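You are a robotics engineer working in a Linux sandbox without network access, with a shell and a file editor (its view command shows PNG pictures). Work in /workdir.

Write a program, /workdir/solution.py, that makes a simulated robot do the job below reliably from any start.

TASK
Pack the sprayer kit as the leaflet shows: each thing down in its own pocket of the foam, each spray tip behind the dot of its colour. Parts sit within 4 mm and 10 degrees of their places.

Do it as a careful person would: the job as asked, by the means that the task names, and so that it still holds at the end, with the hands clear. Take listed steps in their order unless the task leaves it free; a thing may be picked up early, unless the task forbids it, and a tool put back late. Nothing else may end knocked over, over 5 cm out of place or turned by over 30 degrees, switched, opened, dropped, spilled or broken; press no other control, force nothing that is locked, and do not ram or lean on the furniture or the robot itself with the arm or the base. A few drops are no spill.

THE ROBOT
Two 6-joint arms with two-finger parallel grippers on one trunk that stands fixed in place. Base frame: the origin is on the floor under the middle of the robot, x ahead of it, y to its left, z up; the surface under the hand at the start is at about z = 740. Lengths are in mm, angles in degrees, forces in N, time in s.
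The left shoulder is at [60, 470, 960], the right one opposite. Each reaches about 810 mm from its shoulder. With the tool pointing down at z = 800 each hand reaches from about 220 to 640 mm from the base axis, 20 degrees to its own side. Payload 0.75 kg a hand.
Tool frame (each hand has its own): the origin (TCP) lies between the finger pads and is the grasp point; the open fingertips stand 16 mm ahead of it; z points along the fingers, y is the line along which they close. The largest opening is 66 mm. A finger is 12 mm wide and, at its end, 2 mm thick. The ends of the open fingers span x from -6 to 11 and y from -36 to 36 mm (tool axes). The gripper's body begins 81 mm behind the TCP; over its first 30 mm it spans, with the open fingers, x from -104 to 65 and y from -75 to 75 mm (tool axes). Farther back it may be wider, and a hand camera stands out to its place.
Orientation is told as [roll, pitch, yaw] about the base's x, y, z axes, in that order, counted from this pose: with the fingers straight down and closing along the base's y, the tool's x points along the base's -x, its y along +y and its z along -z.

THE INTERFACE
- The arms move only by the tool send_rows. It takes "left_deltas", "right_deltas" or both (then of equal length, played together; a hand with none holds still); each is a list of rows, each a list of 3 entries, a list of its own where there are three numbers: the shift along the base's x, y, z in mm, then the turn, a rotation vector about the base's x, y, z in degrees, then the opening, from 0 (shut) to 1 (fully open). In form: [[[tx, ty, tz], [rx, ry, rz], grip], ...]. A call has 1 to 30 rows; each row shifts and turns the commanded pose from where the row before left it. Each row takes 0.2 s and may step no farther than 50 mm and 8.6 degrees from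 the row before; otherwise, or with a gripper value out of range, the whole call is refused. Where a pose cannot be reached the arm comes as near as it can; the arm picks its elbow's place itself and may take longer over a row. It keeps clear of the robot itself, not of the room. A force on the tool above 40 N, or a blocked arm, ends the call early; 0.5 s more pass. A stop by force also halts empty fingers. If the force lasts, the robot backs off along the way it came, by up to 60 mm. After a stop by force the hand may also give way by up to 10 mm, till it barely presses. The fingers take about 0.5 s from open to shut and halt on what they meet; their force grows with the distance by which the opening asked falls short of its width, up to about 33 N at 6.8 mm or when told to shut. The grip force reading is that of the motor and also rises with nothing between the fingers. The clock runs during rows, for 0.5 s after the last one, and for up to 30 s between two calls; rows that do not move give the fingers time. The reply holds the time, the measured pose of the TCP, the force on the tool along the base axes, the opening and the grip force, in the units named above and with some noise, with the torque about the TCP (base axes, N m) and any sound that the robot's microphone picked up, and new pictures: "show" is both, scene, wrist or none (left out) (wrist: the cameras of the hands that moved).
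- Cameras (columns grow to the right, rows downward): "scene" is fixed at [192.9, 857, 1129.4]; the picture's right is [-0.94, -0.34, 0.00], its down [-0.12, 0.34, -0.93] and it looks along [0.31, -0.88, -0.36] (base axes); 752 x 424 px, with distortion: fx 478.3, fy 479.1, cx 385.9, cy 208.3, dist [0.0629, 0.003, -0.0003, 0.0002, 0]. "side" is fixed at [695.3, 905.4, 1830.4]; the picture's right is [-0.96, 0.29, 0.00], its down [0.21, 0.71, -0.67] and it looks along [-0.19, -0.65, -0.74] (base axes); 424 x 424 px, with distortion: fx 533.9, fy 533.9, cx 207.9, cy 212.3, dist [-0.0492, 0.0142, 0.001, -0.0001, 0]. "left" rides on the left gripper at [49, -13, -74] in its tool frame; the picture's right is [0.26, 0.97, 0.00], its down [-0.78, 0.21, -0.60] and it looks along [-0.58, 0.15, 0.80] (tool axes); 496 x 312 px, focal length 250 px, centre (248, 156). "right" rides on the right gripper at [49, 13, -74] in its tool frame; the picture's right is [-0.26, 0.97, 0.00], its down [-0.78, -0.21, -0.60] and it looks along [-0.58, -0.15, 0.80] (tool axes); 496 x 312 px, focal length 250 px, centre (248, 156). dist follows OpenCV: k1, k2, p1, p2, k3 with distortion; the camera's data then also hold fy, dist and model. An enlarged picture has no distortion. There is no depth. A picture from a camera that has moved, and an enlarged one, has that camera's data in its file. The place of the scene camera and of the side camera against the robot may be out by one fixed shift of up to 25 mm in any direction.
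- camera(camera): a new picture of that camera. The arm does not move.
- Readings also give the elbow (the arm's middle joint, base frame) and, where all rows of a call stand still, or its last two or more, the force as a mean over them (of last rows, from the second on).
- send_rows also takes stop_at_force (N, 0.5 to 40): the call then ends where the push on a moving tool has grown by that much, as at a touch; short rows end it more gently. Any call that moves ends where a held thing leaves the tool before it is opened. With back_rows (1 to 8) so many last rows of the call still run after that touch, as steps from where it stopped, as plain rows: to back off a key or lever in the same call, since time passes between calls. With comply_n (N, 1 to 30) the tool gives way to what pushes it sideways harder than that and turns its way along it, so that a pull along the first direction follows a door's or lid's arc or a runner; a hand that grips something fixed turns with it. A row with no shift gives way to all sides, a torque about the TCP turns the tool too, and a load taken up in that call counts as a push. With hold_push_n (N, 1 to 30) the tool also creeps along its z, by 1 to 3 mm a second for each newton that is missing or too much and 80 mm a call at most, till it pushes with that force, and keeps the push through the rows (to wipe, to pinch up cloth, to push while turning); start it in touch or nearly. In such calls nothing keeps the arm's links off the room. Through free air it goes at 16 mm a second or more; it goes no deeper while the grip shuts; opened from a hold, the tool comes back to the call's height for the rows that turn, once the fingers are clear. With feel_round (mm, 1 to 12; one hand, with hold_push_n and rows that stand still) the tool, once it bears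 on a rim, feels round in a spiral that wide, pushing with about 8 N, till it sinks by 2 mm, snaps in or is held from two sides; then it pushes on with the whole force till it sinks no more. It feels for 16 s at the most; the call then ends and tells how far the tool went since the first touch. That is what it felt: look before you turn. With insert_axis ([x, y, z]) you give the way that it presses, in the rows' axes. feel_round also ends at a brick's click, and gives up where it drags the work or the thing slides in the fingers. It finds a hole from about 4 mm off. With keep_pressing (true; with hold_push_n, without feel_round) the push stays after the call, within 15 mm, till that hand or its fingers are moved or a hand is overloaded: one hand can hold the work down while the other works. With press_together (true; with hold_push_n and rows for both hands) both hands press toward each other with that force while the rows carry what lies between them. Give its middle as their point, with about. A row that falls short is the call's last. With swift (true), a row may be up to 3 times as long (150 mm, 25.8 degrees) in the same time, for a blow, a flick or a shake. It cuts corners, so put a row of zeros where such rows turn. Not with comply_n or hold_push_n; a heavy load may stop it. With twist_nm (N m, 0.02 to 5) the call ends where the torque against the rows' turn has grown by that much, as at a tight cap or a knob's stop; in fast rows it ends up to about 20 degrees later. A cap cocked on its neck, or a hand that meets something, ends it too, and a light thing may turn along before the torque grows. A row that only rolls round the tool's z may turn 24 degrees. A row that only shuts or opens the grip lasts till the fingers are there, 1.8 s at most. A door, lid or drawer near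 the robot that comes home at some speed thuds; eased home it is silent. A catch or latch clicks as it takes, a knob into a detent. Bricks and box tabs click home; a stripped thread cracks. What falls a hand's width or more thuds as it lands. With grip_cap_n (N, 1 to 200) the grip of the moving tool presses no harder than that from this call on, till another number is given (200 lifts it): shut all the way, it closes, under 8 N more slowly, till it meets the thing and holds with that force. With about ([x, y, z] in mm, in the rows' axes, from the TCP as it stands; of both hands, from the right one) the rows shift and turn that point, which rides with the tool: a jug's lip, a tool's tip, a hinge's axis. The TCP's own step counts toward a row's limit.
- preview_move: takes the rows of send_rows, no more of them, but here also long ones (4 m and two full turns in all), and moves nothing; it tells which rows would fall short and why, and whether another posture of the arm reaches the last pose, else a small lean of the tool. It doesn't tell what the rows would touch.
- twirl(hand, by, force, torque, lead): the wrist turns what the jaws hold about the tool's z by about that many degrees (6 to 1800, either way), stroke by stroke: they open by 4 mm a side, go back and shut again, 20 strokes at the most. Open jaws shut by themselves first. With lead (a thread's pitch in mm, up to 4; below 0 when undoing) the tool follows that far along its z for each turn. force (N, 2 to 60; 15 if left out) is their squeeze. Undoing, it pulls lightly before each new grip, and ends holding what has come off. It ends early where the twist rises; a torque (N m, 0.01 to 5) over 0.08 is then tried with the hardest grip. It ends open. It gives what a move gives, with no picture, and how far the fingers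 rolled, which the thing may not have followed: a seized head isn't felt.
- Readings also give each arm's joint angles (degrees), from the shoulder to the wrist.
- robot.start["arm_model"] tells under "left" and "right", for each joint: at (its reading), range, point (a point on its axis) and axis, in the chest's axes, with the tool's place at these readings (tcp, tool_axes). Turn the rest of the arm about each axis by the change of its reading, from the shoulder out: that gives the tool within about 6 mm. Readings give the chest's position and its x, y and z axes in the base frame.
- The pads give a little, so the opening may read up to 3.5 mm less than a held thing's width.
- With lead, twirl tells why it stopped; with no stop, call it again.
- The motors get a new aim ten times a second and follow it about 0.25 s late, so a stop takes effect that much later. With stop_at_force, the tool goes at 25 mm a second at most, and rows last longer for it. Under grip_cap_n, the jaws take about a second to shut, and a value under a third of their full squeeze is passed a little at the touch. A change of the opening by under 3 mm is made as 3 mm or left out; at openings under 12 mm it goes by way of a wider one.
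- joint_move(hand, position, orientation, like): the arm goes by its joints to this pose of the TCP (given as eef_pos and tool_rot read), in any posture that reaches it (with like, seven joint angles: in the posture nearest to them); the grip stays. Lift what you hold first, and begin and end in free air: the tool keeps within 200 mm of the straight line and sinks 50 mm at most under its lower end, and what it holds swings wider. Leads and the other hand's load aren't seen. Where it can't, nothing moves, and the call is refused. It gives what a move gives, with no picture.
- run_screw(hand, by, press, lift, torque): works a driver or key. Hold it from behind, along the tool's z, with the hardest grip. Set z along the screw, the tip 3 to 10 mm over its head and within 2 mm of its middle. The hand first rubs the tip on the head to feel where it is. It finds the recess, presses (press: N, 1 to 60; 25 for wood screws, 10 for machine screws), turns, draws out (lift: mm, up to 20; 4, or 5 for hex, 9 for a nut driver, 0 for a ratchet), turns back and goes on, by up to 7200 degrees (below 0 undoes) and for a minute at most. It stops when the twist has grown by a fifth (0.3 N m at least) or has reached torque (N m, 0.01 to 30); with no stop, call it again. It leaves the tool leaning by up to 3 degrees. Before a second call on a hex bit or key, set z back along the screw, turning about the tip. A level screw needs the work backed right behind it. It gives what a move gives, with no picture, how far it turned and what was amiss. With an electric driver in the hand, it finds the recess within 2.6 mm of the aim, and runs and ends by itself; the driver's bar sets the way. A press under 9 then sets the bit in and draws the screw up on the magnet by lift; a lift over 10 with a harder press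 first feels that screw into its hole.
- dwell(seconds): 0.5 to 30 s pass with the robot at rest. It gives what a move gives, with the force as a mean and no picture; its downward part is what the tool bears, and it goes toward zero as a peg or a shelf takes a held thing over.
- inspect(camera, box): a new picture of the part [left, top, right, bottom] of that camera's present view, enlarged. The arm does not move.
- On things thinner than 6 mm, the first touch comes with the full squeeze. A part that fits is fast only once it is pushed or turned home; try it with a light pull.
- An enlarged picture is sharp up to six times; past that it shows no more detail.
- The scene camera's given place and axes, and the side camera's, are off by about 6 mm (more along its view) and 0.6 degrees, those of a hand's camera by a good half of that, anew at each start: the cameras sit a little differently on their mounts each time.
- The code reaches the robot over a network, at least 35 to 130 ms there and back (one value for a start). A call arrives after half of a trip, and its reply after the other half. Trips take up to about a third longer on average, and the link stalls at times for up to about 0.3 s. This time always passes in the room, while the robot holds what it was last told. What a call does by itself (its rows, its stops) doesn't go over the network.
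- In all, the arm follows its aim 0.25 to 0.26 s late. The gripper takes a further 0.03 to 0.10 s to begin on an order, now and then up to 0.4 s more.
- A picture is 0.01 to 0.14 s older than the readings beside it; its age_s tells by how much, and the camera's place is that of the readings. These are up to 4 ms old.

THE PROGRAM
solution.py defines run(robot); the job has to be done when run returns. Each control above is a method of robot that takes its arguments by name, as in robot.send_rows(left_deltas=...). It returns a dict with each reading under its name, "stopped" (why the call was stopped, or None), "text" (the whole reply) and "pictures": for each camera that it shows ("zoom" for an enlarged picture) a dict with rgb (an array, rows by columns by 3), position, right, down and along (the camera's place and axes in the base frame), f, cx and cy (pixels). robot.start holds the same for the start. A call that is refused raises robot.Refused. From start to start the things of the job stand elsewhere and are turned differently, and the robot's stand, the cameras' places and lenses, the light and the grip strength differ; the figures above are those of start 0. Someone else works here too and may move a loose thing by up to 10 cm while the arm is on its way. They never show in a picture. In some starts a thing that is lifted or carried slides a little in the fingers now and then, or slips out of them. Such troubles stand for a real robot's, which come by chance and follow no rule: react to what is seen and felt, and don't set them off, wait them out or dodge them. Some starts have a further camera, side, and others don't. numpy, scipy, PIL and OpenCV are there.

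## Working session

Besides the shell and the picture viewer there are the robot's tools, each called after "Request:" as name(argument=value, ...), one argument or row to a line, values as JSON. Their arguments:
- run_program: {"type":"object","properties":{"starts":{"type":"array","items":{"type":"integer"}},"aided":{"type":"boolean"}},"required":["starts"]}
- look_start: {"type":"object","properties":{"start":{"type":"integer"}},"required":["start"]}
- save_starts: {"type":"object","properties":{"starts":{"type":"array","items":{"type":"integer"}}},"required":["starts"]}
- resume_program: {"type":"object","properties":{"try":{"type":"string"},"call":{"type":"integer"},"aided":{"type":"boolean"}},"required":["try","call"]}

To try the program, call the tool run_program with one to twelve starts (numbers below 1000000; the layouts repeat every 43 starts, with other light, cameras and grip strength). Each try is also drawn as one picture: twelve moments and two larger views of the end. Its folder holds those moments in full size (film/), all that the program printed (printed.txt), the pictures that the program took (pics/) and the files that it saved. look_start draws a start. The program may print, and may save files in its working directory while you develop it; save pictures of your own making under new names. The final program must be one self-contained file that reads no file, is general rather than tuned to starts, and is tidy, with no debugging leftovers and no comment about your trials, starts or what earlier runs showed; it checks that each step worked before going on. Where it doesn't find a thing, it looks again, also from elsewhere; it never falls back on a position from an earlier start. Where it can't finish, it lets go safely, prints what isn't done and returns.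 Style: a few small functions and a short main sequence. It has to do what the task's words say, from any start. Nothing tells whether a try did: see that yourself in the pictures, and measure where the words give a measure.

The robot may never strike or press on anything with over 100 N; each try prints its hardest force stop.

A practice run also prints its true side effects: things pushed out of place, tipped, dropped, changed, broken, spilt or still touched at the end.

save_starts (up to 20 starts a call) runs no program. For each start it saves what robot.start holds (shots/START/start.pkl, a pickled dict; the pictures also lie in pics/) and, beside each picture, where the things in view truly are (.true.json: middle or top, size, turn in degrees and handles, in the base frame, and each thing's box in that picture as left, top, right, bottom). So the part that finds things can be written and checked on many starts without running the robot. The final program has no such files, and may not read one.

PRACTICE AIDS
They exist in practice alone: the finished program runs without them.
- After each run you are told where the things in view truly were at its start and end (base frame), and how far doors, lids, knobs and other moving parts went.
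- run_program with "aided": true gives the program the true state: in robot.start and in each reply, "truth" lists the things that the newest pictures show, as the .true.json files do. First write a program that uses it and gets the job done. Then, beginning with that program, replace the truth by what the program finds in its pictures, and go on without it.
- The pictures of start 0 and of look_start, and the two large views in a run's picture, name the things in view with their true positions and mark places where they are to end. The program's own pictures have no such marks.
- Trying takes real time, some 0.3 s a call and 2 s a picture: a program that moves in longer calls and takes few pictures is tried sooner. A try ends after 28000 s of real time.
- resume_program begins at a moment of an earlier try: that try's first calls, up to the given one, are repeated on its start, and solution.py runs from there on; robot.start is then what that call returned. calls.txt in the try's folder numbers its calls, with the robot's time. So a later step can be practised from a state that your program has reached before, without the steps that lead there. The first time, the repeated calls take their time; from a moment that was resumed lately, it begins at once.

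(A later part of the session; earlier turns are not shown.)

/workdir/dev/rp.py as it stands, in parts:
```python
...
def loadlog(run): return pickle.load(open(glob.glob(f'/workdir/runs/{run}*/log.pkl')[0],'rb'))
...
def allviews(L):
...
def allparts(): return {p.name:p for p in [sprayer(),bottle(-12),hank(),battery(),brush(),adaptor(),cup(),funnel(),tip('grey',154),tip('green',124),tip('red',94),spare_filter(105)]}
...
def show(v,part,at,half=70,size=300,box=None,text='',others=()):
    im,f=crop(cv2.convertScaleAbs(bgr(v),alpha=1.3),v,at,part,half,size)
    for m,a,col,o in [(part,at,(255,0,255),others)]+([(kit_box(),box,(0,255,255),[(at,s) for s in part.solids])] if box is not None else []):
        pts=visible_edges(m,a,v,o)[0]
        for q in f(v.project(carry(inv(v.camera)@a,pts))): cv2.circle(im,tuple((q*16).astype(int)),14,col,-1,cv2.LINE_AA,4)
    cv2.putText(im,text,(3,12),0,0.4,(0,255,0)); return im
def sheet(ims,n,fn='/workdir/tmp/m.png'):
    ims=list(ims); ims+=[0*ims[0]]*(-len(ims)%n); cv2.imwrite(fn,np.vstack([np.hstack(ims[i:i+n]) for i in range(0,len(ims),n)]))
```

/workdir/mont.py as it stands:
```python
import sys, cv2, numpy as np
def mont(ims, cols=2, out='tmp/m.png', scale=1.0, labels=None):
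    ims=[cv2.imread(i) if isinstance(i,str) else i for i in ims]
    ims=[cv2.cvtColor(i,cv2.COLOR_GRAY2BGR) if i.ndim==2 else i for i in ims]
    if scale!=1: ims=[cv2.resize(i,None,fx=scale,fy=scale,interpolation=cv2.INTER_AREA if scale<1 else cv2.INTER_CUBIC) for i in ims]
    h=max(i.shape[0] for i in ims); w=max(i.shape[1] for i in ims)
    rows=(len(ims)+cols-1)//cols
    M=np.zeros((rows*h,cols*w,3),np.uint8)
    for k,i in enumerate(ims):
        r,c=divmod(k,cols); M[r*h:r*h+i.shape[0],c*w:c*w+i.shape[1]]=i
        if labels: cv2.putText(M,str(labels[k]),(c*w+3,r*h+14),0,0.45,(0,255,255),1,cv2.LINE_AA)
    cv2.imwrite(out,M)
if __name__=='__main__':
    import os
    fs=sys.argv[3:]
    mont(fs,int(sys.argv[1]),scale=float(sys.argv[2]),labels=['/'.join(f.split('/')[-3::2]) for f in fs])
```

```bash
cd /workdir; cat dev/m7_find.py dev/m8_plan.py; cat dev/log.py dev/rp.py dev/ed.py dev/truth.py
```

```text
# ---------------------------------------------------------------- finding the parts

def overlap(thing, at, views, others):
    """How well the thing's outline and the patch of its colours cover each other, from 0 to 1."""
    both = either = 0
    for view in views:
        inside, clear = view.covered([(at, solid) for solid in thing.solids], 1), view.unblocked(others)
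        near = cv2.distanceTransform((~inside).astype(np.uint8), cv2.DIST_L2, 3) < 0.4 * np.sqrt(inside.sum())
        painted = near & np.any([view.painted(solid.colour) for solid in thing.solids if solid.colour in SHADES], 0)
        both, either = both + (inside & painted & clear).sum(), either + ((inside | painted) & clear).sum()
    return both / max(either, 30)


def candidates(bench, thing, views, level):
    """Where the thing may lie, as (merit, pose) pairs: flat on the table, or anyhow at about this level in the box."""
    others, colours = bench.bodies(thing), {"light"} | {solid.colour for solid in thing.solids}
    known = ROBOT + [body for body in bench.bodies(thing, bench.board) if level == TABLE or body[1].colour in colours]
    for rough in scan(thing, views, known, level):
        middle = carry(rough, [thing.middle])[0]
        if bench.over_box(middle) != (level > TABLE):
            continue
        nearest = by_sight(thing, rough, views, others)[:4]
        for guess in rough, about(middle, (0, 0, 180)) @ rough:
            if level == TABLE:
                guess = raised(guess, bench.level_at(middle) - TABLE)
                fit = Fit(thing, guess, nearest, (10, 10, 0.1, 0.1, 0.1, 10), (10, 6, 4, 3), others)
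            else:
                fit = best_fit(thing, guess, nearest, (6, 6, 10, 12, 12, 10), others)
            yield fit.quality ** 2 * overlap(thing, fit.pose, nearest, known) * (1 - tilt(rough) / 600), fit.pose


def find(bench, thing, views, levels=(TABLE,)):
    """Give the thing the best pose that these views offer; tells whether that is good enough."""
    found = [pair for level in levels for pair in candidates(bench, thing, views, level)]
    merit, best = max(found + [(0, None)], key=lambda pair: pair[0])
    say("  find", thing.name, "%.2f" % merit, None if best is None else (carry(best, [thing.middle])[0], round(tilt(best))), np.sort([m for m, _ in found])[::-1][:6].round(2).tolist())  # DEV
    note("find", thing.name, best, len(views))  # DEV
    thing.pose = best if merit > 0.22 else None
    return thing.pose is not None


def search(bench, place, shows):
    """Look around a place, then all over the table, till the views pass this test; tells whether they did."""
    place = np.append(place[:2], TABLE + 20)
    return shows(look_with_either(bench, place, 320, 4)) or shows(survey(bench, 380))


def read_dots(bench, views):
    """The tips' colours in the order of the dots, from left to right."""
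    def share(colour, x):
        dot = [(bench.box.pose, Solid(None, np.vstack([ring(3, z, x, DOTS_Y) for z in (FOAM, FOAM + 0.1)])))]
        return sum((view.painted(colour) & view.covered(dot, 1) & view.unblocked()).sum() for view in views)

    shares = {(colour, x): share(colour, x) for colour in TIP_COLOURS for x in TIPS_X}
    return max(itertools.permutations(TIP_COLOURS), key=lambda order: sum(map(shares.get, zip(order, TIPS_X))))


def refit(bench, part, views, slack):
    """The best fit near the part's pose, or that of a lookalike if clearly more of its edges are there."""
    others = bench.bodies(part)
    fit = best_fit(part, part.pose, views, slack, others)
    rivals = [Fit(part, fit.pose @ turn, views, slack, (4, 2, 1, 1), others) for turn in part.lookalikes]
    if rivals: say("  rivals", [2 * f.count - f.seen for f in [fit] + rivals])  # DEV
    return max([fit] + rivals, key=lambda rival: 2 * rival.count - rival.seen + 15 * (rival is fit))


def check(bench, part):
    """Measure from several sides how a part lies in the box; look again before believing that it lies wrong."""
    in_box = inv(bench.box.pose) @ part.pose
    for distance, count in ((130, 3), (170, 5)):
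        part.pose = bench.box.pose @ in_box
        views = look_with_either(bench, part.place, distance + part.radius, count)
        for view, box in [(view, box_as_seen(bench, view)) for view in views]:
            view.offset = bench.box.pose @ inv(box)
        fit = refit(bench, part, views, (3, 3, 5, 8, 8, 3))
        say("  check", part.name, "q %.2f n %d" % (fit.quality, fit.count), fit.change)  # DEV
        note("check", part.name, part.pose, fit.pose, [view.offset for view in views], [p.pose for p in bench.parts], bench.box.pose)  # DEV
        part.pose = fit.pose
        if fit.quality > 0.6 and seated(bench, part):
            break
    if fit.quality < 0.55:
        part.lose("is not where it was put")
    part.doubtful = False


def seated(bench, part):
    """Whether the part lies in its pocket, with room to spare on what the job allows."""
    if part.pose is None:
        return False
    errors = inv(bench.box.pose @ part.seat) @ part.pose @ part.twins
    error = errors[norm(turn_of(errors), axis=1).argmin()]
    shift, rise = carry(error, [part.middle])[0] - part.middle, (carry(error, part.points) - part.points)[:, 2].max()
    return bool(norm(shift) < 3.3 and rise < 4 and norm(turn_of(error)) < 12)


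# ---------------------------------------------------------------- planning a carry

LIFT = 85.0
GRASP_ROOM, RELEASE_ROOM = 12.0, 6.0
DETOUR, HOPELESS = 40.0, 300.0


class Holds:
    """What it costs to hold a thing at a pose, by arm, grip and twin."""

    def __init__(self, arms, thing, at, grips=None):
        self.arms, self.grips, self.poses = arms, grips or thing.grips, at @ thing.twins
        self.tools = self.poses @ np.array([grip.tool for grip in self.grips])[:, None]
        lean, skew = tilt(self.tools @ FINGERS_DOWN), self.tools[..., 2, 1]
        unease = (lean / 28) ** 2 + 1000 * (lean > 62) + 100 * skew ** 2 + [[grip.cost / 2] for grip in self.grips]
        self.costs = np.array([arm.strain(self.tools) + arm.strain(raised(self.tools, LIFT)) / 2 + unease
                               for arm in arms])

    def among(self, terrain, room, height=0.0):
        """Add the cost of coming near other things with the fingers this much wider than the thing."""
        i, j = np.nonzero(self.costs.min(0) < HOPELESS)
        widths = np.array([grip.width for grip in self.grips])
        self.costs[:, i, j] += terrain.cost(raised(self.tools[i, j], height), widths[i] + room)
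        return self

    def to(self, other):
        """The cost of a carry from here to there, by arm and grip."""
        return self.costs.min(2) + other.costs.min(2)


def holds_at_seat(bench, arms, part, grips=None):
    """The more steeply the camera looks down on a part, the more exactly it can be set in."""
    holds = Holds(arms, part, bench.box.pose @ part.seat, grips).among(bench.terrain(part), RELEASE_ROOM, 5)
    for arm, costs in zip(arms, holds.costs):
        costs += (np.degrees(np.arccos(holds.tools[..., 2, :3] @ unit(arm.lens[:3, 3]))) / 12) ** 2
    return holds


class Carry:
    """The best arm and grip between two Holds; start is the first pose, turned to suit the grip."""

    def __init__(self, first, last):
        costs = first.to(last)
        a, g = np.unravel_index(costs.argmin(), costs.shape)
        self.arm, self.grip, self.cost = first.arms[a], first.grips[g], costs[a, g]
        self.start = first.poses[first.costs[a, g].argmin()]


def firm_ground(bench, terrain):
    """Which of the terrain's cells can bear a part: bare table, foam, and the flat tops of packed bottles."""
    top = terrain.layers[..., 0]
    firm = cv2.resize(bench.bare.astype(np.uint8), top.shape[::-1], interpolation=cv2.INTER_NEAREST) & (top <= TABLE)
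    patches = [(bench.box, rectangle(-172, 172, -127, 127, 0), 1)] + [(bench.box, pocket, 0) for pocket in pockets()]
    patches += [(part, rectangle(-17, 17, -44, 26, 0), 1) for part in bench.parts
                if part.name == "bottle" and seated(bench, part)]
    for thing, outline, value in patches:
        cv2.fillPoly(firm, [terrain.index(carry(thing.pose, outline))[:, ::-1].astype(np.int32)], value)
    return firm > 0


def resting_places(bench, part, terrain):
    """Random poses in which the part would rest safely, clear of all else; most of them within reach of both arms."""
    firm = firm_ground(bench, terrain)
    cells = table_cells(terrain.CELL)[firm]
    farthest = np.max([norm(cells - shoulder[:2], axis=1) for shoulder in SHOULDER.values()], 0)
    chance = np.where(farthest < 730, 1, 0.03)
    for x, y in bench.dice.choice(cells, 6000, p=chance / chance.sum()):
        rest = part.rests[bench.dice.integers(len(part.rests)) * bench.dice.integers(2)]
        at = pose((x, y, 0)) @ spin(bench.dice.uniform(0, 360)) @ rest
        under = carry(at, part.skin)
        cell = tuple(terrain.index(under).T)
        level = terrain.layers[cell][:, 0].max()
        borne = under[firm[cell] & (terrain.layers[cell][:, 0] > level - 1), :2].astype(np.float32)
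        if len(borne) > 5 and bench.on_table(under) and terrain.layers[cell][:, 1].max() < level + 1:
            margin = cv2.pointPolygonTest(cv2.convexHull(borne), carry(at, [part.middle])[0, :2], True)
            if margin > 0.3 * np.ptp(part.points, axis=0).min():
                yield raised(at, level)


def route(bench, part, bound=np.inf):
    """The next carry of this part: to its seat or, if that is awkward, to a stop from which it is easier.

    Gives the cost of the whole way, the carry, and the stop or None. Stops that cost over bound are not sought."""
    terrain = bench.terrain(part)
    here = Holds(bench.arms, part, part.pose).among(bench.terrain(), GRASP_ROOM)
    seat = holds_at_seat(bench, bench.arms, part)
    way, choice = Carry(here, seat), None
    best = way.cost if way.cost < HOPELESS else np.inf

    def by_way_of(stop):
        return here.to(stop).min() + min(stop.to(seat).min(), HOPELESS) + DETOUR + tilt(stop.poses[0]) / 3

    if DETOUR + here.costs.min() + seat.costs.min() < min(best, bound, 2 * HOPELESS):
        places = itertools.islice(resting_places(bench, part, terrain), 1200 // int(len(part.twins) ** 0.5))
        for stop in sorted((Holds(bench.arms, part, at) for at in places), key=by_way_of)[:150]:
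            if by_way_of(stop) < best and by_way_of(stop.among(terrain, GRASP_ROOM)) < best:
                best, way, choice = by_way_of(stop), Carry(here, stop), stop.poses[0]
    return best, way, choice


def destination(bench, arm):
    """Where the load is to go: as planned, unless it has shifted too much in the fingers for that."""
    part, terrain = arm.load, bench.terrain()
    grips = [Grip(inv(part.held), part.width)]

    def holds_at(stop):
        if stop is None:
            return holds_at_seat(bench, [arm], part, grips)
        return Holds([arm], part, stop, grips).among(terrain, RELEASE_ROOM)

    if holds_at(part.stop).costs.min() >= HOPELESS:
        part.stop = min(itertools.islice(resting_places(bench, part, terrain), 300), default=part.stop,
                        key=lambda stop: holds_at(stop).costs.min())
    holds = holds_at(part.stop)
    return holds.poses[holds.costs.argmin()]


def room_for_box(bench, shift, terrain):
    """Whether the box can slide this far and stay on the table without touching anything."""
    swept = np.vstack([carry(pose(share * shift) @ bench.box.pose, bench.box.skin) for share in (0.25, 0.5, 0.75, 1)])
    swept = swept[(abs(carry(inv(bench.box.pose), swept)) > bench.box.points.max(0) + 1)[:, :2].any(1)]
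    footing = carry(pose(shift) @ bench.box.pose, rectangle(-100, 100, -80, 80, 0))
    return terrain.depth(swept)[1] < 1 and bench.on_table(footing)


def helpful_shift(bench, part, best):
    """How far to slide the box, if that makes this part's way cheaper than best."""
    home, terrain, choice = bench.box.pose, bench.terrain(bench.box, *bench.contents()), np.zeros(3)
    for shift in np.vstack([ring(length, 0, n=12) for length in (40, 80, 120, 160)]):
        effort = 1.5 * DETOUR + 0.3 * norm(shift)
        if effort < best and room_for_box(bench, shift, terrain):
            bench.move_box(pose(shift) @ home)
            cost = effort + route(bench, part, best - effort)[0]
            bench.move_box(home)
            if cost < best:
                best, choice = cost, shift
    return choice


# ---- development only
import pickle as _pk, time as _tm, traceback as _tb
_L = []
def note(tag, *x): _L.append(("note", tag, x))
def say(*a):
    with open("say.txt", "a") as f: print(*a, file=f)
def _pack(r):
    r = dict(r)
    if r.get("pictures"): r["pictures"] = {k: {**p, "rgb": cv2.imencode(".png", p["rgb"])[1]} for k, p in r["pictures"].items()}
    return r
class _Log:
    def __init__(s, robot): s.r = robot; s.start = robot.start; s.Refused = robot.Refused; _L.append(("start", {}, _pack(robot.start)))
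    def __getattr__(s, n):
        def f(**k):
            r = getattr(s.r, n)(**k); _L.append((n, k, _pack(r))); return r
        return f
_run = run
def run(robot):
    np.set_printoptions(precision=1, suppress=True, linewidth=170); t = _tm.process_time()
    try: _run(_Log(robot))
    except Exception: print(_tb.format_exc())
    finally:
        if type(robot).__name__ != "Replay": _pk.dump(_L, open("log.pkl", "wb"))
        print("cpu %.0f s, %d calls" % (_tm.process_time() - t, sum(l[0] != "note" for l in _L)))
"load logs; replay"
import sys,glob,pickle,cv2,numpy as np,os,time
sys.path.insert(0,'/workdir'); sys.path.insert(0,'/workdir/dev')
from mont import mont
np.set_printoptions(precision=2,suppress=True,linewidth=170)
for f in sorted(glob.glob('/workdir/dev/m[0-9]_*.py')): exec(compile(open(f).read(),f,'exec'))
def note(*a): pass
def say(*a): pass
def unpack(r):
    if isinstance(r,dict) and r.get('pictures'): r={**r,'pictures':{k:{**p,'rgb':cv2.imdecode(p['rgb'],1)} for k,p in r['pictures'].items()}}
    return r
def loadlog(run): return pickle.load(open(glob.glob(f'/workdir/runs/{run}*/log.pkl')[0],'rb'))
class Replay:
    replay=True
    class Refused(Exception): pass
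    def __init__(s,L): s.start=unpack(L[0][2]); s.C=[l for l in L[1:] if l[0]!='note']; s.i=0
    def __getattr__(s,n):
        def f(**k):
            m,kk,r=s.C[s.i]; s.i+=1
            assert m==n,(s.i,m,n)
            return unpack(r)
        return f
def allviews(L):
    "bench with the final calibration, and every picture as (index in log, last note, View)"
    b=Bench(Replay(L)); arms={a.side:a for a in b.arms}; V=[]; tag=None
    for i,(n,k,r) in enumerate(L[1:],1):
        if n=='note':
            tag=(k,r)
            if k=='cal':
                for a,o in zip(b.arms,r[0]): a.offsets,a.lens,a.foot=o
                b.box.pose=r[1]
        elif n in('camera','inspect'):
            p=unpack(r)['pictures']; v=View(arms[k['camera']],p.get('zoom') or p[k['camera']]); v.tag=tag; v.i=i; V.append(v)
        elif 'left_width' in r or 'right_width' in r:
            for a in b.arms:
                if a.side+'_width' in r: a.read(r)
    return b,V
def bgr(v): return v.rgb[...,::-1].clip(0,255).astype(np.uint8).copy()
def draw(model,at,v,others=(),im=None,col=(255,0,255)):
    im=bgr(v) if im is None else im; pts,_,_=visible_edges(model,at,v,others)
    for q in v.project(carry(inv(v.camera)@at,pts)): cv2.circle(im,tuple((q*16).astype(int)),12,col,-1,cv2.LINE_AA,4)
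    return im
def allparts(): return {p.name:p for p in [sprayer(),bottle(-12),hank(),battery(),brush(),adaptor(),cup(),funnel(),tip('grey',154),tip('green',124),tip('red',94),spare_filter(105)]}
def tagged(L,V,tag):
    "(view, note payload) for notes that follow their picture"
    out=[]
    for i,l in enumerate(L):
        if l[0]=='note' and l[1]==tag: out.append(([v for v in V if v.i<i][-1],l[2]))
    return out
def crop(im,v,at,part,half=70,size=300):
    c=v.project(carry(inv(v.camera)@at,[part.middle]))[0]; k=size/2/half
    return cv2.warpAffine(im,np.array([[k,0,size/2-k*c[0]],[0,k,size/2-k*c[1]]]),(size,size),flags=cv2.INTER_CUBIC),lambda q:(q-c)*k+size/2
def show(v,part,at,half=70,size=300,box=None,text='',others=()):
    im,f=crop(cv2.convertScaleAbs(bgr(v),alpha=1.3),v,at,part,half,size)
    for m,a,col,o in [(part,at,(255,0,255),others)]+([(kit_box(),box,(0,255,255),[(at,s) for s in part.solids])] if box is not None else []):
        pts=visible_edges(m,a,v,o)[0]
        for q in f(v.project(carry(inv(v.camera)@a,pts))): cv2.circle(im,tuple((q*16).astype(int)),14,col,-1,cv2.LINE_AA,4)
    cv2.putText(im,text,(3,12),0,0.4,(0,255,0)); return im
def sheet(ims,n,fn='/workdir/tmp/m.png'):
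    ims=list(ims); ims+=[0*ims[0]]*(-len(ims)%n); cv2.imwrite(fn,np.vstack([np.hstack(ims[i:i+n]) for i in range(0,len(ims),n)]))
def sub(f,a,b,n=1):
    import glob
    f=glob.glob('/workdir/dev/'+f+'_*.py')[0]
    s=open(f).read(); assert s.count(a)>=1,(f,a); assert n==0 or s.count(a)==n,(f,a,s.count(a)); open(f,'w').write(s.replace(a,b))
def swap(f,a,b,new):
    import glob
    f=glob.glob('/workdir/dev/'+f+'_*.py')[0]
    s=open(f).read(); i=s.index(a); j=s.index(b,i+1) if b else len(s); open(f,'w').write(s[:i]+new+s[j:])
import json,glob,numpy as np
def things(s):
    th={}
    for f in sorted(glob.glob(f'/workdir/shots/{s}/pics/*.true.json')):
        for t in json.load(open(f))['things']: th[(t['name'],tuple(t['centre']))]=t
    return list(th.values())
```

```bash
cd /workdir; for s in 17 8 18 9; do echo "=== $s"; cat runs/027_start$s/printed.txt | cut -c1-140 | head -30; done; ls runs/027_start17; grep -n -A45 '^adaptor' runs/027_start17/say.txt | cut -c1-330 | head -60
```

```text
=== 17
the bottle is not where it was
the adaptor is not where it was put
the adaptor is not where it was
the adaptor is not where it was put
Not done: not known to lie in its pocket: adaptor
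cpu 412 s, 1456 calls
=== 8
the adaptor is not where it was put
the adaptor is not where it was put
the adaptor is not where it was put
the adaptor is not where it was put
the adaptor is not where it was put
the adaptor is not where it was put
the filter is not where it was
Not done: not known to lie in its pocket: adaptor
cpu 760 s, 1651 calls
=== 18
the battery is not where it was
Not done: not known to lie in its pocket: brush
cpu 224 s, 1005 calls
=== 9
the sprayer is not where it was
the left arm was stopped: stopped in row 4 (left hand): the force on the tool passed its limit at 40 N (the readings are from after the stop
the brush is not where it was
the brush is not properly between the fingers
the left arm was stopped: stopped in row 1 (left hand): the force on the tool passed its limit at 40 N (the readings are from after the stop
the brush is not properly between the fingers
the left arm was stopped: it cannot get there
the cup is not where it was
the cup lies another way round
the cup lies another way round
the cup lies another way round
the cup lies another way round
the cup lies another way round
the cup lies another way round
the cup lies another way round
the cup lies another way round
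the box is not where it was
Done: each part was seen to lie in its pocket.
cpu 593 s, 1964 calls
calls.txt
film
film.png
log.pkl
pics
printed.txt
say.txt
solution.py
183:adaptor right cost 4 total 4 lean 25 
184-  rivals [106, 46, 80, 46]
185-  close q 1.00 n 106 [-0.2 -0.2  0.2 -0.   0.5  0.3  0.3]
186-  rivals [156, 111, 134, 111]
187-  close q 1.00 n 156 [ 0.4 -0.1  0.  -0.9 -0.2 -0.2  0.1]
188-  grip 38.8/40.0 q 1.00 n 77 [-0.6  1.3 -0.  -0.   0.  -0.2  0.1] [-0.3  0.7  1.3]
189-  held q 1.00 n 77 | q 1.00 n 77 [ 0.1  0.  -0.3  0.5 -0.4  0.4  0. ]
190-  held q 0.99 n 76 | q 0.99 n 76 [-0.  -0.  -0.   0.6 -0.1  0.4  0.1]
191-  box  q 0.97 n 281 [ 1.  -0.8 -0.1 -0.   0.  -0.   0.1]
192-  held q 0.68 n 52 | q 0.84 n 107 [-0.5 -0.1  0.8 -0.4  3.  -0.6  0.3]
193-  box  q 0.96 n 170 [-0.1  0.   0.   0.1 -0.  -0.   0.1]
194-     (-1.5 0.8 -27.0)(-1.1 -0.4 -26.9)(-1.3 -0.6 -26.0)(-2.2 -0.8 -25.3)(-1.2 -0.1 -23.1)(-1.2 -0.3 -22.2)(-1.4 -0.4 -20.3)(-0.4 0.0 -18.5)(-0.4 -0.1 -17.6)(-0.4 -0.4 -17.3)(-0.5 -0.6 -17.2)(-0.8 -1.1 -16.6)(-0.9 -1.2 -16.5)(-0.8 -1.9 -15.8)(-0.6 -2.4 -15.3) [ -0.6  -2.8 -15.1] [-1.1  1.6  0.3]
195-  held q 0.76 n 97 | q 0.91 n 72 [ 2.2  0.2 -1.2  0.  -7.1  0.1  0.2]
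196-  box  q 0.97 n 185 [-0.  -0.   0.   0.1 -0.   0.   0.1]
197-     (0.6 -0.3 -28.6)(1.2 -0.3 -25.6)(0.9 -0.3 -22.3)(1.6 -0.2 -19.0)(0.7 -0.5 -18.5)(0.5 -0.6 -18.4)(-0.1 -0.6 -17.4)(-0.7 -0.4 -15.7)(-1.6 -1.0 -15.4)(-1.7 -1.4 -15.0)(-1.6 -1.8 -14.5)(-1.5 -1.9 -14.3)(-1.2 -3.1 -13.2)(-0.9 -3.5 -12.1)(-0.8 -3.8 -11.3)(-0.8 -4.2 -10.7)(-0.4 -4.2 -9.8)(-0.3 -4.8 -8.6)(-0.2 -4.7 -8.5)(-0.1 -
198-  tries 2 spare 0.2
199-  box  q 0.98 n 283 [ 0.8 -0.1 -0.   0.  -0.1  0.   0.1]
200-  box  q 0.88 n 477 [-0.1 -0.1 -0.4  0.1  0.2 -0.1  0. ]
201-  box  q 0.94 n 249 [ 0.6 -0.3 -0.1 -0.   0.   0.1  0. ]
202-  rivals [51, 11, 44, 11]
203-  check adaptor q 0.58 n 176 [-3.8 11.3 -0.2 -8.6  0.4 -1.2  0. ]
204-  box  q 0.98 n 354 [-0.1  0.1 -0.3 -0.   0.  -0.   0. ]
205-  box  q 0.95 n 544 [-0.3  0.6 -0.2 -0.1  0.1  0.  -0. ]
206-  box  q 0.94 n 383 [ 0.3  0.  -0.3  0.1 -0.1 -0.   0.1]
207-  box  q 0.94 n 342 [ 0.1 -0.4  0.1 -0.1 -0.  -0.   0.1]
208-  box  q 0.87 n 390 [-0.4  0.3 -0.1 -0.1 -0.   0.   0. ]
209-  rivals [-52, -121, -61, -98]
210-  check adaptor q 0.45 n 230 [ -0.7   7.2   5.1 -25.5  -5.8  -2.3   1.2]
211-TROUBLE the adaptor is not where it was put 
212-  find adaptor 0.26 (array([ 245.6, -203.8,  760. ]), 90) [0.26, 0.21, 0.21, 0.19, 0.18, 0.18]
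213:adaptor right cost 352 total 435 lean 40 ('stop', array([ 437. , -169.9,  819.2]), 90)
214-drag [ 60.  103.9   0. ] right cost 1 [ 150.8 -132.5   65. ]
215-  box  q 0.91 n 457 [-0.1 -0.1  0.   0.1  0.1 -0.   0. ]
216:adaptor right cost 4 total 88 lean 40 ('stop', array([ 333.8, -187.4,  760. ]), 90)
217-  rivals [-17, -15, -13, -9]
218-  close q 0.44 n 59 [-4.7 12.   0.6 -1.  -1.4 22.1  1.5]
219-TROUBLE the adaptor is not where it was 
220-  find adaptor 0.37 (array([418.4, -34.6, 781.3]), 97) [0.37, 0.32, 0.27, 0.27, 0.24, 0.22]
221-  box  q 1.00 n 256 [-1.3  0.9 -0.  -0.   0.  -0.2  0.1]
222-  box  q 0.89 n 202 [-0.5  0.1 -0.5 -0.1 -0.   0.1  0.2]
223-  box  q 0.78 n 445 [ 0.   0.4  0.1 -0.1  0.  -0.1 -0.1]
224-  rivals [-29, -26, -30, -29]
225-  check adaptor q 0.38 n 46 [ 3.1  4.8 -5.8  3.1 -9.7 -5.1 -0.5]
226-  box  q 0.99 n 338 [ 0.1  0.2 -0.4 -0.1 -0.   0.   0. ]
227-  box  q 0.93 n 308 [ 0.2  0.  -0.6 -0.1  0.  -0.   0.1]
228-  box  q 0.84 n 520 [ 0.1 -0.1  0.1 -0.1  0.  -0.  -0.1]
229-  box  q 0.95 n 461 [-1.   0.5  0.2 -0.2 -0.1 -0.  -0. ]
230-  box  q 0.95 n 334 [0.4 0.6 0.  0.  0.  0.  0.1]
231-  rivals [-39, -32, -58, -39]
232-  check adaptor q 0.43 n 115 [  3.    4.8  -4.2   0.2 -13.4  -6.5   0.2]
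233-TROUBLE the adaptor is not where it was put 
234-  find adaptor 0.25 (array([ 730.3, -239.4,  761. ]), 0) [0.25, 0.25, 0.2, 0.19, 0.15, 0.15]
235:adaptor right cost 2195 total inf lean 50 
236-cup right cost 3 total 3 lean 25 
237-  rivals [133, 77]
238-  close q 0.95 n 140 [-0.3  0.3  0.2  0.1 -0.   1.5  0.1]
239-  rivals [137, 77]
240-  close q 0.97 n 142 [-0.  -0.2  0.2  0.2 -0.1 -0.2  0.2]
241-  grip 36.4/37.0 q 0.81 n 87 [-0.1 -0.   0.   0.   0.   0.1  0.4] [-0.5 -0.5 -0.3]
242-  held q 0.71 n 77 | q 0.78 n 126 [ 0.5  0.2 -0.8  0.6  3.6  0.4 -0. ]
```

```bash
cd /workdir; sed -n 197p runs/027_start17/say.txt; grep -n -A22 '^adaptor' runs/027_start8/say.txt | cut -c1-900 | head -40
```

```text
     (0.6 -0.3 -28.6)(1.2 -0.3 -25.6)(0.9 -0.3 -22.3)(1.6 -0.2 -19.0)(0.7 -0.5 -18.5)(0.5 -0.6 -18.4)(-0.1 -0.6 -17.4)(-0.7 -0.4 -15.7)(-1.6 -1.0 -15.4)(-1.7 -1.4 -15.0)(-1.6 -1.8 -14.5)(-1.5 -1.9 -14.3)(-1.2 -3.1 -13.2)(-0.9 -3.5 -12.1)(-0.8 -3.8 -11.3)(-0.8 -4.2 -10.7)(-0.4 -4.2 -9.8)(-0.3 -4.8 -8.6)(-0.2 -4.7 -8.5)(-0.1 -4.6 -7.9) [ 0.3 -4.6 -7.1] [-2.5  2.1  0.5]
136:adaptor right cost 13 total 13 lean 45 
137-  rivals [157, 95, 136, 95]
138-  close q 1.00 n 157 [ 0.  -0.  -0.4 -0.1  0.1  0.5  0. ]
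139-  rivals [153, 127, 131, 127]
140-  close q 0.99 n 154 [-0.1 -0.1 -0.8 -0.2  0.7 -0.3 -0. ]
141-  grip 38.8/40.0 q 0.81 n 99 [-0.1 -0.4 -0.  -0.2 -0.1  0.2  0.1] [ 0.2 -0.8  0.1]
142-  held q 1.00 n 122 | q 1.00 n 123 [-0.2  0.   0.5  0.6 -0.1  0.4  0.3]
143-  held q 0.58 n 71 | q 0.94 n 119 [-0.6  0.1  0.7  0.4  5.3  0.5 -0.4]
144-  box  q 0.97 n 193 [-0.4  0.6 -0.1  0.  -0.1  0.1  0.2]
145-  held q 0.91 n 116 | q 0.87 n 110 [ 0.1 -0.3 -0.4  0.3 -0.1  0.2 -0.8]
146-  box  q 1.00 n 225 [-0.2 -0.4  0.   0.1 -0.1 -0.   0.1]
147-     (-0.3 -0.7 -28.2)(0.2 -0.4 -26.2)(0.1 -0.0 -24.1)(0.3 -0.0 -22.6)(0.3 0.1 -20.1)(0.5 0.3 -18.5)(0.3 -0.6 -18.3)(0.1 -1.0 -18.3)(-0.6 -1.3 -18.5)(-0.8 -1.7 -18.4) [ -0.8  -2.4 -17.6] [-1.6  0.3 -0.2]
148-  held q 0.94 n 118 | q 0.85 n 66 [ 3.6  0.6 -4.2 -0.6  5.2 -0.3 -0.4]
149-  box  q 0.99 n 236 [ 0.1 -0.1 -0.1  0.  -0.1  0.   0.1]
150-     (0.2 1.6 -29.7)(-0.2 0.4 -29.4)(-0.5 -0.3 -28.4)(-0.6 -0.6 -28.4)(-0.6 -1.2 -27.9)(-0.2 -1.2 -25.1)(0.1 -0.9 -23.1)(0.4 -0.9 -22.4)(0.3 -1.2 -21.9)(0.4 -0.7 -20.0)(0.5 -0.6 -18.0)(0.2 -1.3 -17.7)(0.0 -1.7 -17.4)(-0.0 -1.7 -17.3)(0.1 -1.4 -17.4) [  0.   -1.3 -17.4] [-2.2  0.5  0.1]
151-  held q 0.85 n 108 | q 0.76 n 96 [ 1.4  0.1 -0.7 -0.1 -0.   0.2 -0.1]
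152-  box  q 0.94 n 221 [ 0.2 -0.2  0.1  0.1 -0.1  0.   0.1]
153-     (0.2 -0.4 -33.1)(-0.2 -0.1 -32.1)(-0.4 -0.2 -31.2)(-0.2 -0.1 -27.9)(-0.1 0.5 -23.9)(-0.5 -0.3 -23.6)(0.3 1.0 -19.0)(0.1 0.9 -17.7)(-0.1 0.5 -17.6)(-0.4 -0.4 -17.6)(-0.5 -0.5 -17.6)(-0.8 -1.1 -17.6) [ -1.3  -1.9 -17.3] [-1.2  0.3  0.1]
154-  held q 0.70 n 89 | q 0.92 n 117 [ 1.9  0.2 -1.4 -0.4  0.1 -0.  -0.1]
155-  box  q 0.94 n 199 [-0.2 -0.1  0.1  0.1 -0.1  0.   0.1]
156-     (-1.5 -1.5 -30.8)(-0.8 -0.7 -27.6)(-0.4 -0.0 -25.3)(-0.5 -0.2 -25.2)(-0.1 0.4 -21.5)(0.1 0.4 -21.1)(-0.0 0.2 -21.2)(-0.4 -0.3 -20.8)(-0.6 -0.9 -21.0)(-0.8 -0.9 -19.5)(-0.6 -1.6 -18.8)(-0.7 -1.7 -18.7)(-0.6 -1.7 -18.6)(-0.6 -1.6 -18.7) [ -0.6  -1.4 -18.7] [-2.4  0.6  0.2]
157-  held q 0.59 n 75 | q 0.69 n 88 [ 11.4   0.9 -12.9  -0.5  22.5  -0.5   0.6]
158-  box  q 0.99 n 220 [-0.3 -0.3 -0.1  0.  -0.1 -0.   0.1]
--
293:adaptor left cost 1049 total inf lean 61 
294-drag [-40.   69.3   0. ] left cost 1 [150.8 132.5  65. ]
295-  box  q 0.92 n 302 [-0.2  0.1 -0.4 -0.1  0.1 -0.   0. ]
296:adaptor left cost 538 total 582 lean 57 ('stop', array([396. ,  54. , 799.3]), 0)
297-cup right cost 11 total 11 lean 40 
298-  rivals [203, 133]
299-  close q 1.00 n 203 [-0.  -0.1  0.2 -0.1 -0.6 -0.6 -0. ]
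300-  rivals [201, 133]
301-  close q 1.00 n 202 [ 0.2  0.   0.1 -0.  -0.   1.3 -0.1]
302-  grip 35.9/37.0 q 0.93 n 100 [ 0.   0.4 -0.  -0.  -0.   1.1 -0.3] [-1.1 -0.5  1.2]
303-  held q 0.87 n 93 | q 0.88 n 144 [-0.  -0.   0.   0.2 -1.4 -0.  -0. ]
304-  held q 0.91 n 97 | q 0.94 n 153 [ 0.1 -0.1 -0.1  0.7 -1.5  0.4 -0.1]
305-  box  q 0.96 n 329 [ 0.2  0.9  0.  -0.  -0.1  0.1  0.1]
306-  held q 0.93 n 99 | q 0.93 n 149 [ 0.3 -0.1 -0.6  1.9 -2.8  1.9 -0.2]
307-  box  q 0.89 n 227 [-0.  -0.3 -0.1  0.  -0.1  0.   0.1]
308-     (0.4 -0.3 -25.6)(0.6 -0.6 -23.6)(0.7 -0.4 -20.8)(0.7 -0.1 -18.6)(0.5 1.3 -13.5)(0.6 0.7 -12.1)(0.6 1.1 -10.3)(0.5 1.4 -7.4)(0.8 1.1 -4.2) [ 0.   0.2 -0.6] [ 0.4 -0.1 -0.2]
```

```bash
cd /workdir; cat > tmp/v1.py <<'E'
import sys; sys.path.insert(0,'/workdir/dev')
from rp import *
run,name=sys.argv[1:3]; first=int(sys.argv[3]) if len(sys.argv)>3 else 0; N=int(sys.argv[4]) if len(sys.argv)>4 else 16
L=loadlog(run); b,V=allviews(L); P=allparts()[name]
ims=[]
for i,l in enumerate(L):
    if l[0]!='note' or l[1] not in('close','grip','held','check') or l[2][0]!=name: continue
    vs=[v for v in V if v.i<i]
    if l[1]=='check':
        offs=l[2][3]
        for v,o in zip(vs[-len(offs):],offs):
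            v.offset=o; ims.append(show(v,P,l[2][2],half=70,text='check %d'%v.i,box=l[2][5]))
    else: ims.append(show(vs[-1],P,l[2][2],half=110 if l[1]!='close' else 60,text='%s %d'%(l[1],vs[-1].i)))
print(len(ims))
sheet(ims[first:first+N],4)
E
python3 tmp/v1.py 027_start17 adaptor
```

```text
24
```

View /workdir/tmp/m.png

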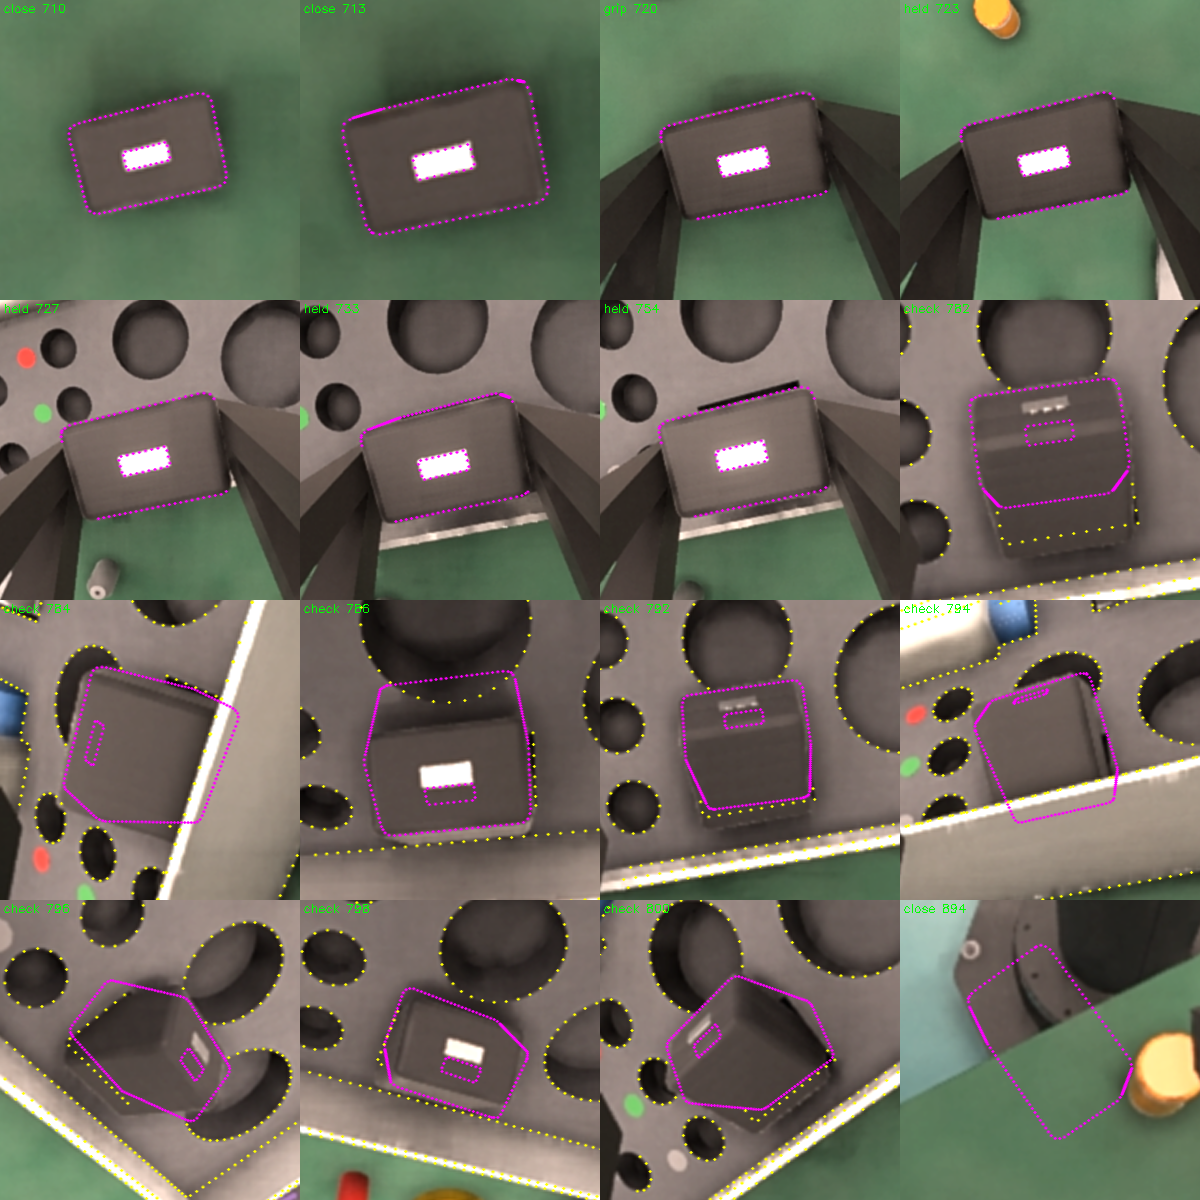

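```bash
cd /workdir; python3 - <<'E'
import sys; sys.path.insert(0,'/workdir/dev')
from rp import *
L=loadlog('027_start8')
for l in L:
    if l[0]=='camera' and 'truth' in l[2]:
        print(l[2]['truth'] if not isinstance(l[2]['truth'],list) else l[2]['truth'][:3]); break
else: print('no truth')
print([k for k in L[5][2]])
E
python3 tmp/v1.py 027_start8 adaptor 2 16
```

```text
[{'name': 'kit box', 'centre': [389.0, 19.0, 772.0], 'size': [358.0, 268.0, 64.0], 'yaw': 82.0, 'tilt': 0, 'foot_top_z': [740.0, 804.0]}, {'name': 'cordless sprayer', 'centre': [468.0, 355.0, 764.0], 'size': [222.0, 185.0, 54.0], 'yaw': -90.0, 'tilt': 3, 'foot_top_z': [733.0, 796.0]}, {'name': 'refill bottle', 'centre': [414.0, 287.0, 762.0], 'size': [44.0, 98.0, 44.0], 'yaw': -75.0, 'tilt': 0, 'foot_top_z': [740.0, 784.0]}]
['stopped', 'text', 'time_s', 'left_eef_pos', 'left_tool_rot', 'left_ft_force', 'left_torque', 'left_width', 'left_grasp_force', 'left_joint angles', 'left_elbow', 'right_eef_pos', 'right_tool_rot', 'right_ft_force', 'right_torque', 'right_width', 'right_grasp_force', 'right_joint angles', 'right_elbow', "left joints allow a turn about the tool's z of", 'chest position', 'chest axes', 'truth', 'pictures']
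77
```

View /workdir/tmp/m.png

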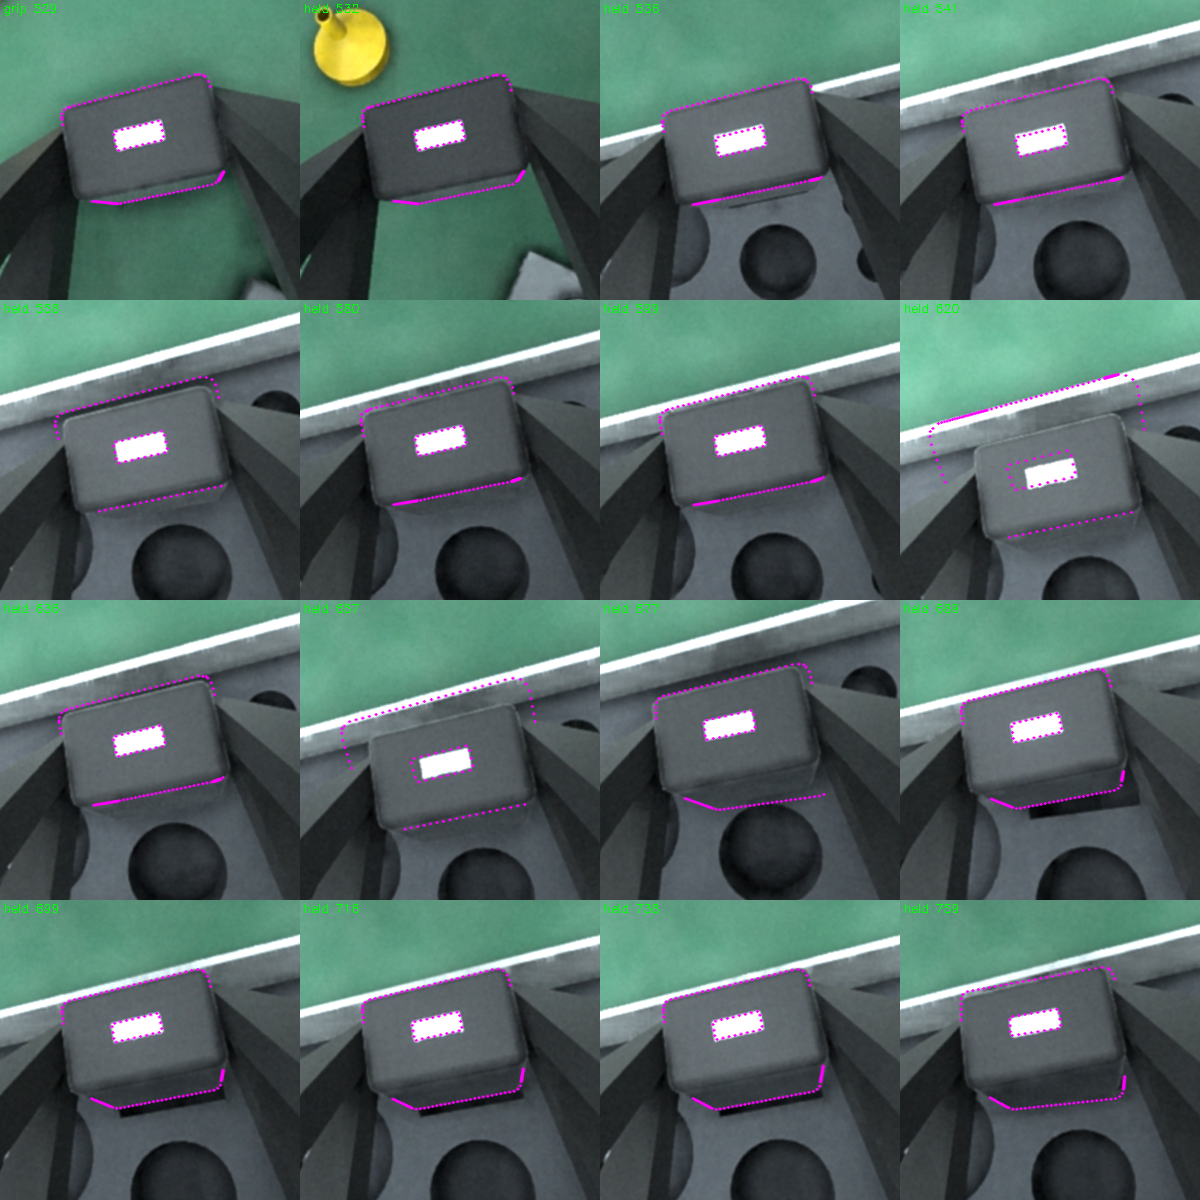

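```bash
cd /workdir; grep -n -A16 '^brush' runs/027_start18/say.txt | cut -c1-420 | head -70; grep -n 'check brush' runs/027_start18/say.txt
```

```text
127:brush left cost 3 total 3 lean 25 
128-  close q 0.99 n 159 [ 0.2 -0.5 -0.3 -0.5  0.1  0.  -0.1]
129-  close q 0.96 n 155 [ 0.1 -0.1 -0.2 -0.3 -0.1  0.1 -0.1]
130-  grip 10.8/12.2 q 0.97 n 71 [ 0.3 -0.4  0.  -0.  -0.   0.5 -0.1] [ 0.4  0.1 -0.1]
131-  held q 0.97 n 71 | q 1.00 n 69 [ 0.3 -0.3 -2.1  0.1  1.2 -0.1 -0.5]
132-  held q 0.96 n 70 | q 0.97 n 68 [-0.2 -0.4 -2.  -0.4  2.3 -0.5 -0.4]
133-  box  q 0.85 n 81 [ 0.5 -0.5  0.6 -0.1  0.   0.   0.2]
134-  held q 0.99 n 72 | q 1.00 n 69 [ 0.  -0.2 -1.3 -0.1  0.9 -0.1 -0.2]
135-  box  q 0.77 n 47 [ 0.1  0.9  4.2 -0.   0.   0.1 -1.7]
136-     (1.0 1.5 -14.8)(1.0 0.6 -13.1)(1.0 0.2 -10.6)(0.4 -0.8 -8.4)(0.3 -1.0 -6.0)(0.2 -0.9 -3.8) [ 0.1 -1.5 -0.5] [-0.2  0.2  0. ]
137-  tries 1 spare 1.7
138-  box  q 0.89 n 218 [ 0.3 -1.  -0.2 -0.1  0.1 -0.1  0.2]
139-  box  q 0.94 n 213 [ 0.8  0.8  0.3 -0.   0.  -0.2  0.3]
140-  box  q 0.96 n 411 [-0.4 -0.5 -0.4  0.   0.   0.2  0. ]
141-  check brush q 0.93 n 229 [ -2.4   0.1  -0.4  -0.2 -11.4   0.1   0.8]
142-adaptor right cost 4 total 4 lean 25 
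143-  rivals [106, 58, 82, 58]
--
310:brush left cost 437 total 479 lean 33 ('stop', array([316., 162., 740.]), 0)
311-  box  q 0.98 n 211 [-0.2  0.7 -0.1 -0.1 -0.1  0.1  0.1]
312-  box  q 0.87 n 343 [-0.2  0.4 -0.4 -0.2  0.2  0.   0.1]
313-  box  q 0.87 n 250 [ 0.6  0.4 -0.2 -0.2  0.  -0.1  0.1]
314-  rivals [155, 51, 69, 11]
315-  check adaptor q 0.77 n 219 [ 0.2 -0.5  0.2 -1.3 -0.3 -0.8  0.4]
316-  box  q 0.98 n 315 [ 0.   0.3 -0.2 -0.   0.   0.   0.1]
317-  box  q 0.88 n 295 [-0.1  0.  -0.4 -0.1  0.1 -0.   0.1]
318-  box  q 0.84 n 271 [-0.1  0.2 -0.3 -0.1  0.1  0.   0.1]
319-  rivals [353, 201]
320-  check cup q 0.91 n 392 [-0.1 -0.  -0.2 -0.4  0.2  0.1  0. ]
321-  box  q 0.96 n 325 [ 0.1 -0.3 -0.2 -0.  -0.1  0.   0.1]
322-  box  q 0.94 n 636 [-0.1 -0.  -0.4 -0.1  0.2  0.   0. ]
323-  box  q 0.85 n 307 [ 0.7  0.2 -0.5 -0.1  0.  -0.  -0.1]
324-  check funnel q 0.90 n 81 [ 1.6  1.  -0.   0.2  0.7 -0.4 -0.1]
325-  box  q 0.96 n 266 [-0.5  0.  -0.1 -0.1  0.  -0.   0. ]
326-  box  q 0.85 n 311 [ 0.2  0.6  0.1 -0.1  0.   0.   0.1]
141:  check brush q 0.93 n 229 [ -2.4   0.1  -0.4  -0.2 -11.4   0.1   0.8]
303:  check brush q 0.89 n 230 [  1.5   0.5   0.4  -0.6 -20.3   0.3   1. ]
309:  check brush q 0.90 n 381 [  2.    0.4   0.8  -0.3 -18.5  -0.1   0.8]
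```

```bash
cd /workdir; python3 tmp/v1.py 027_start18 brush 0 16
```

```text
17
```

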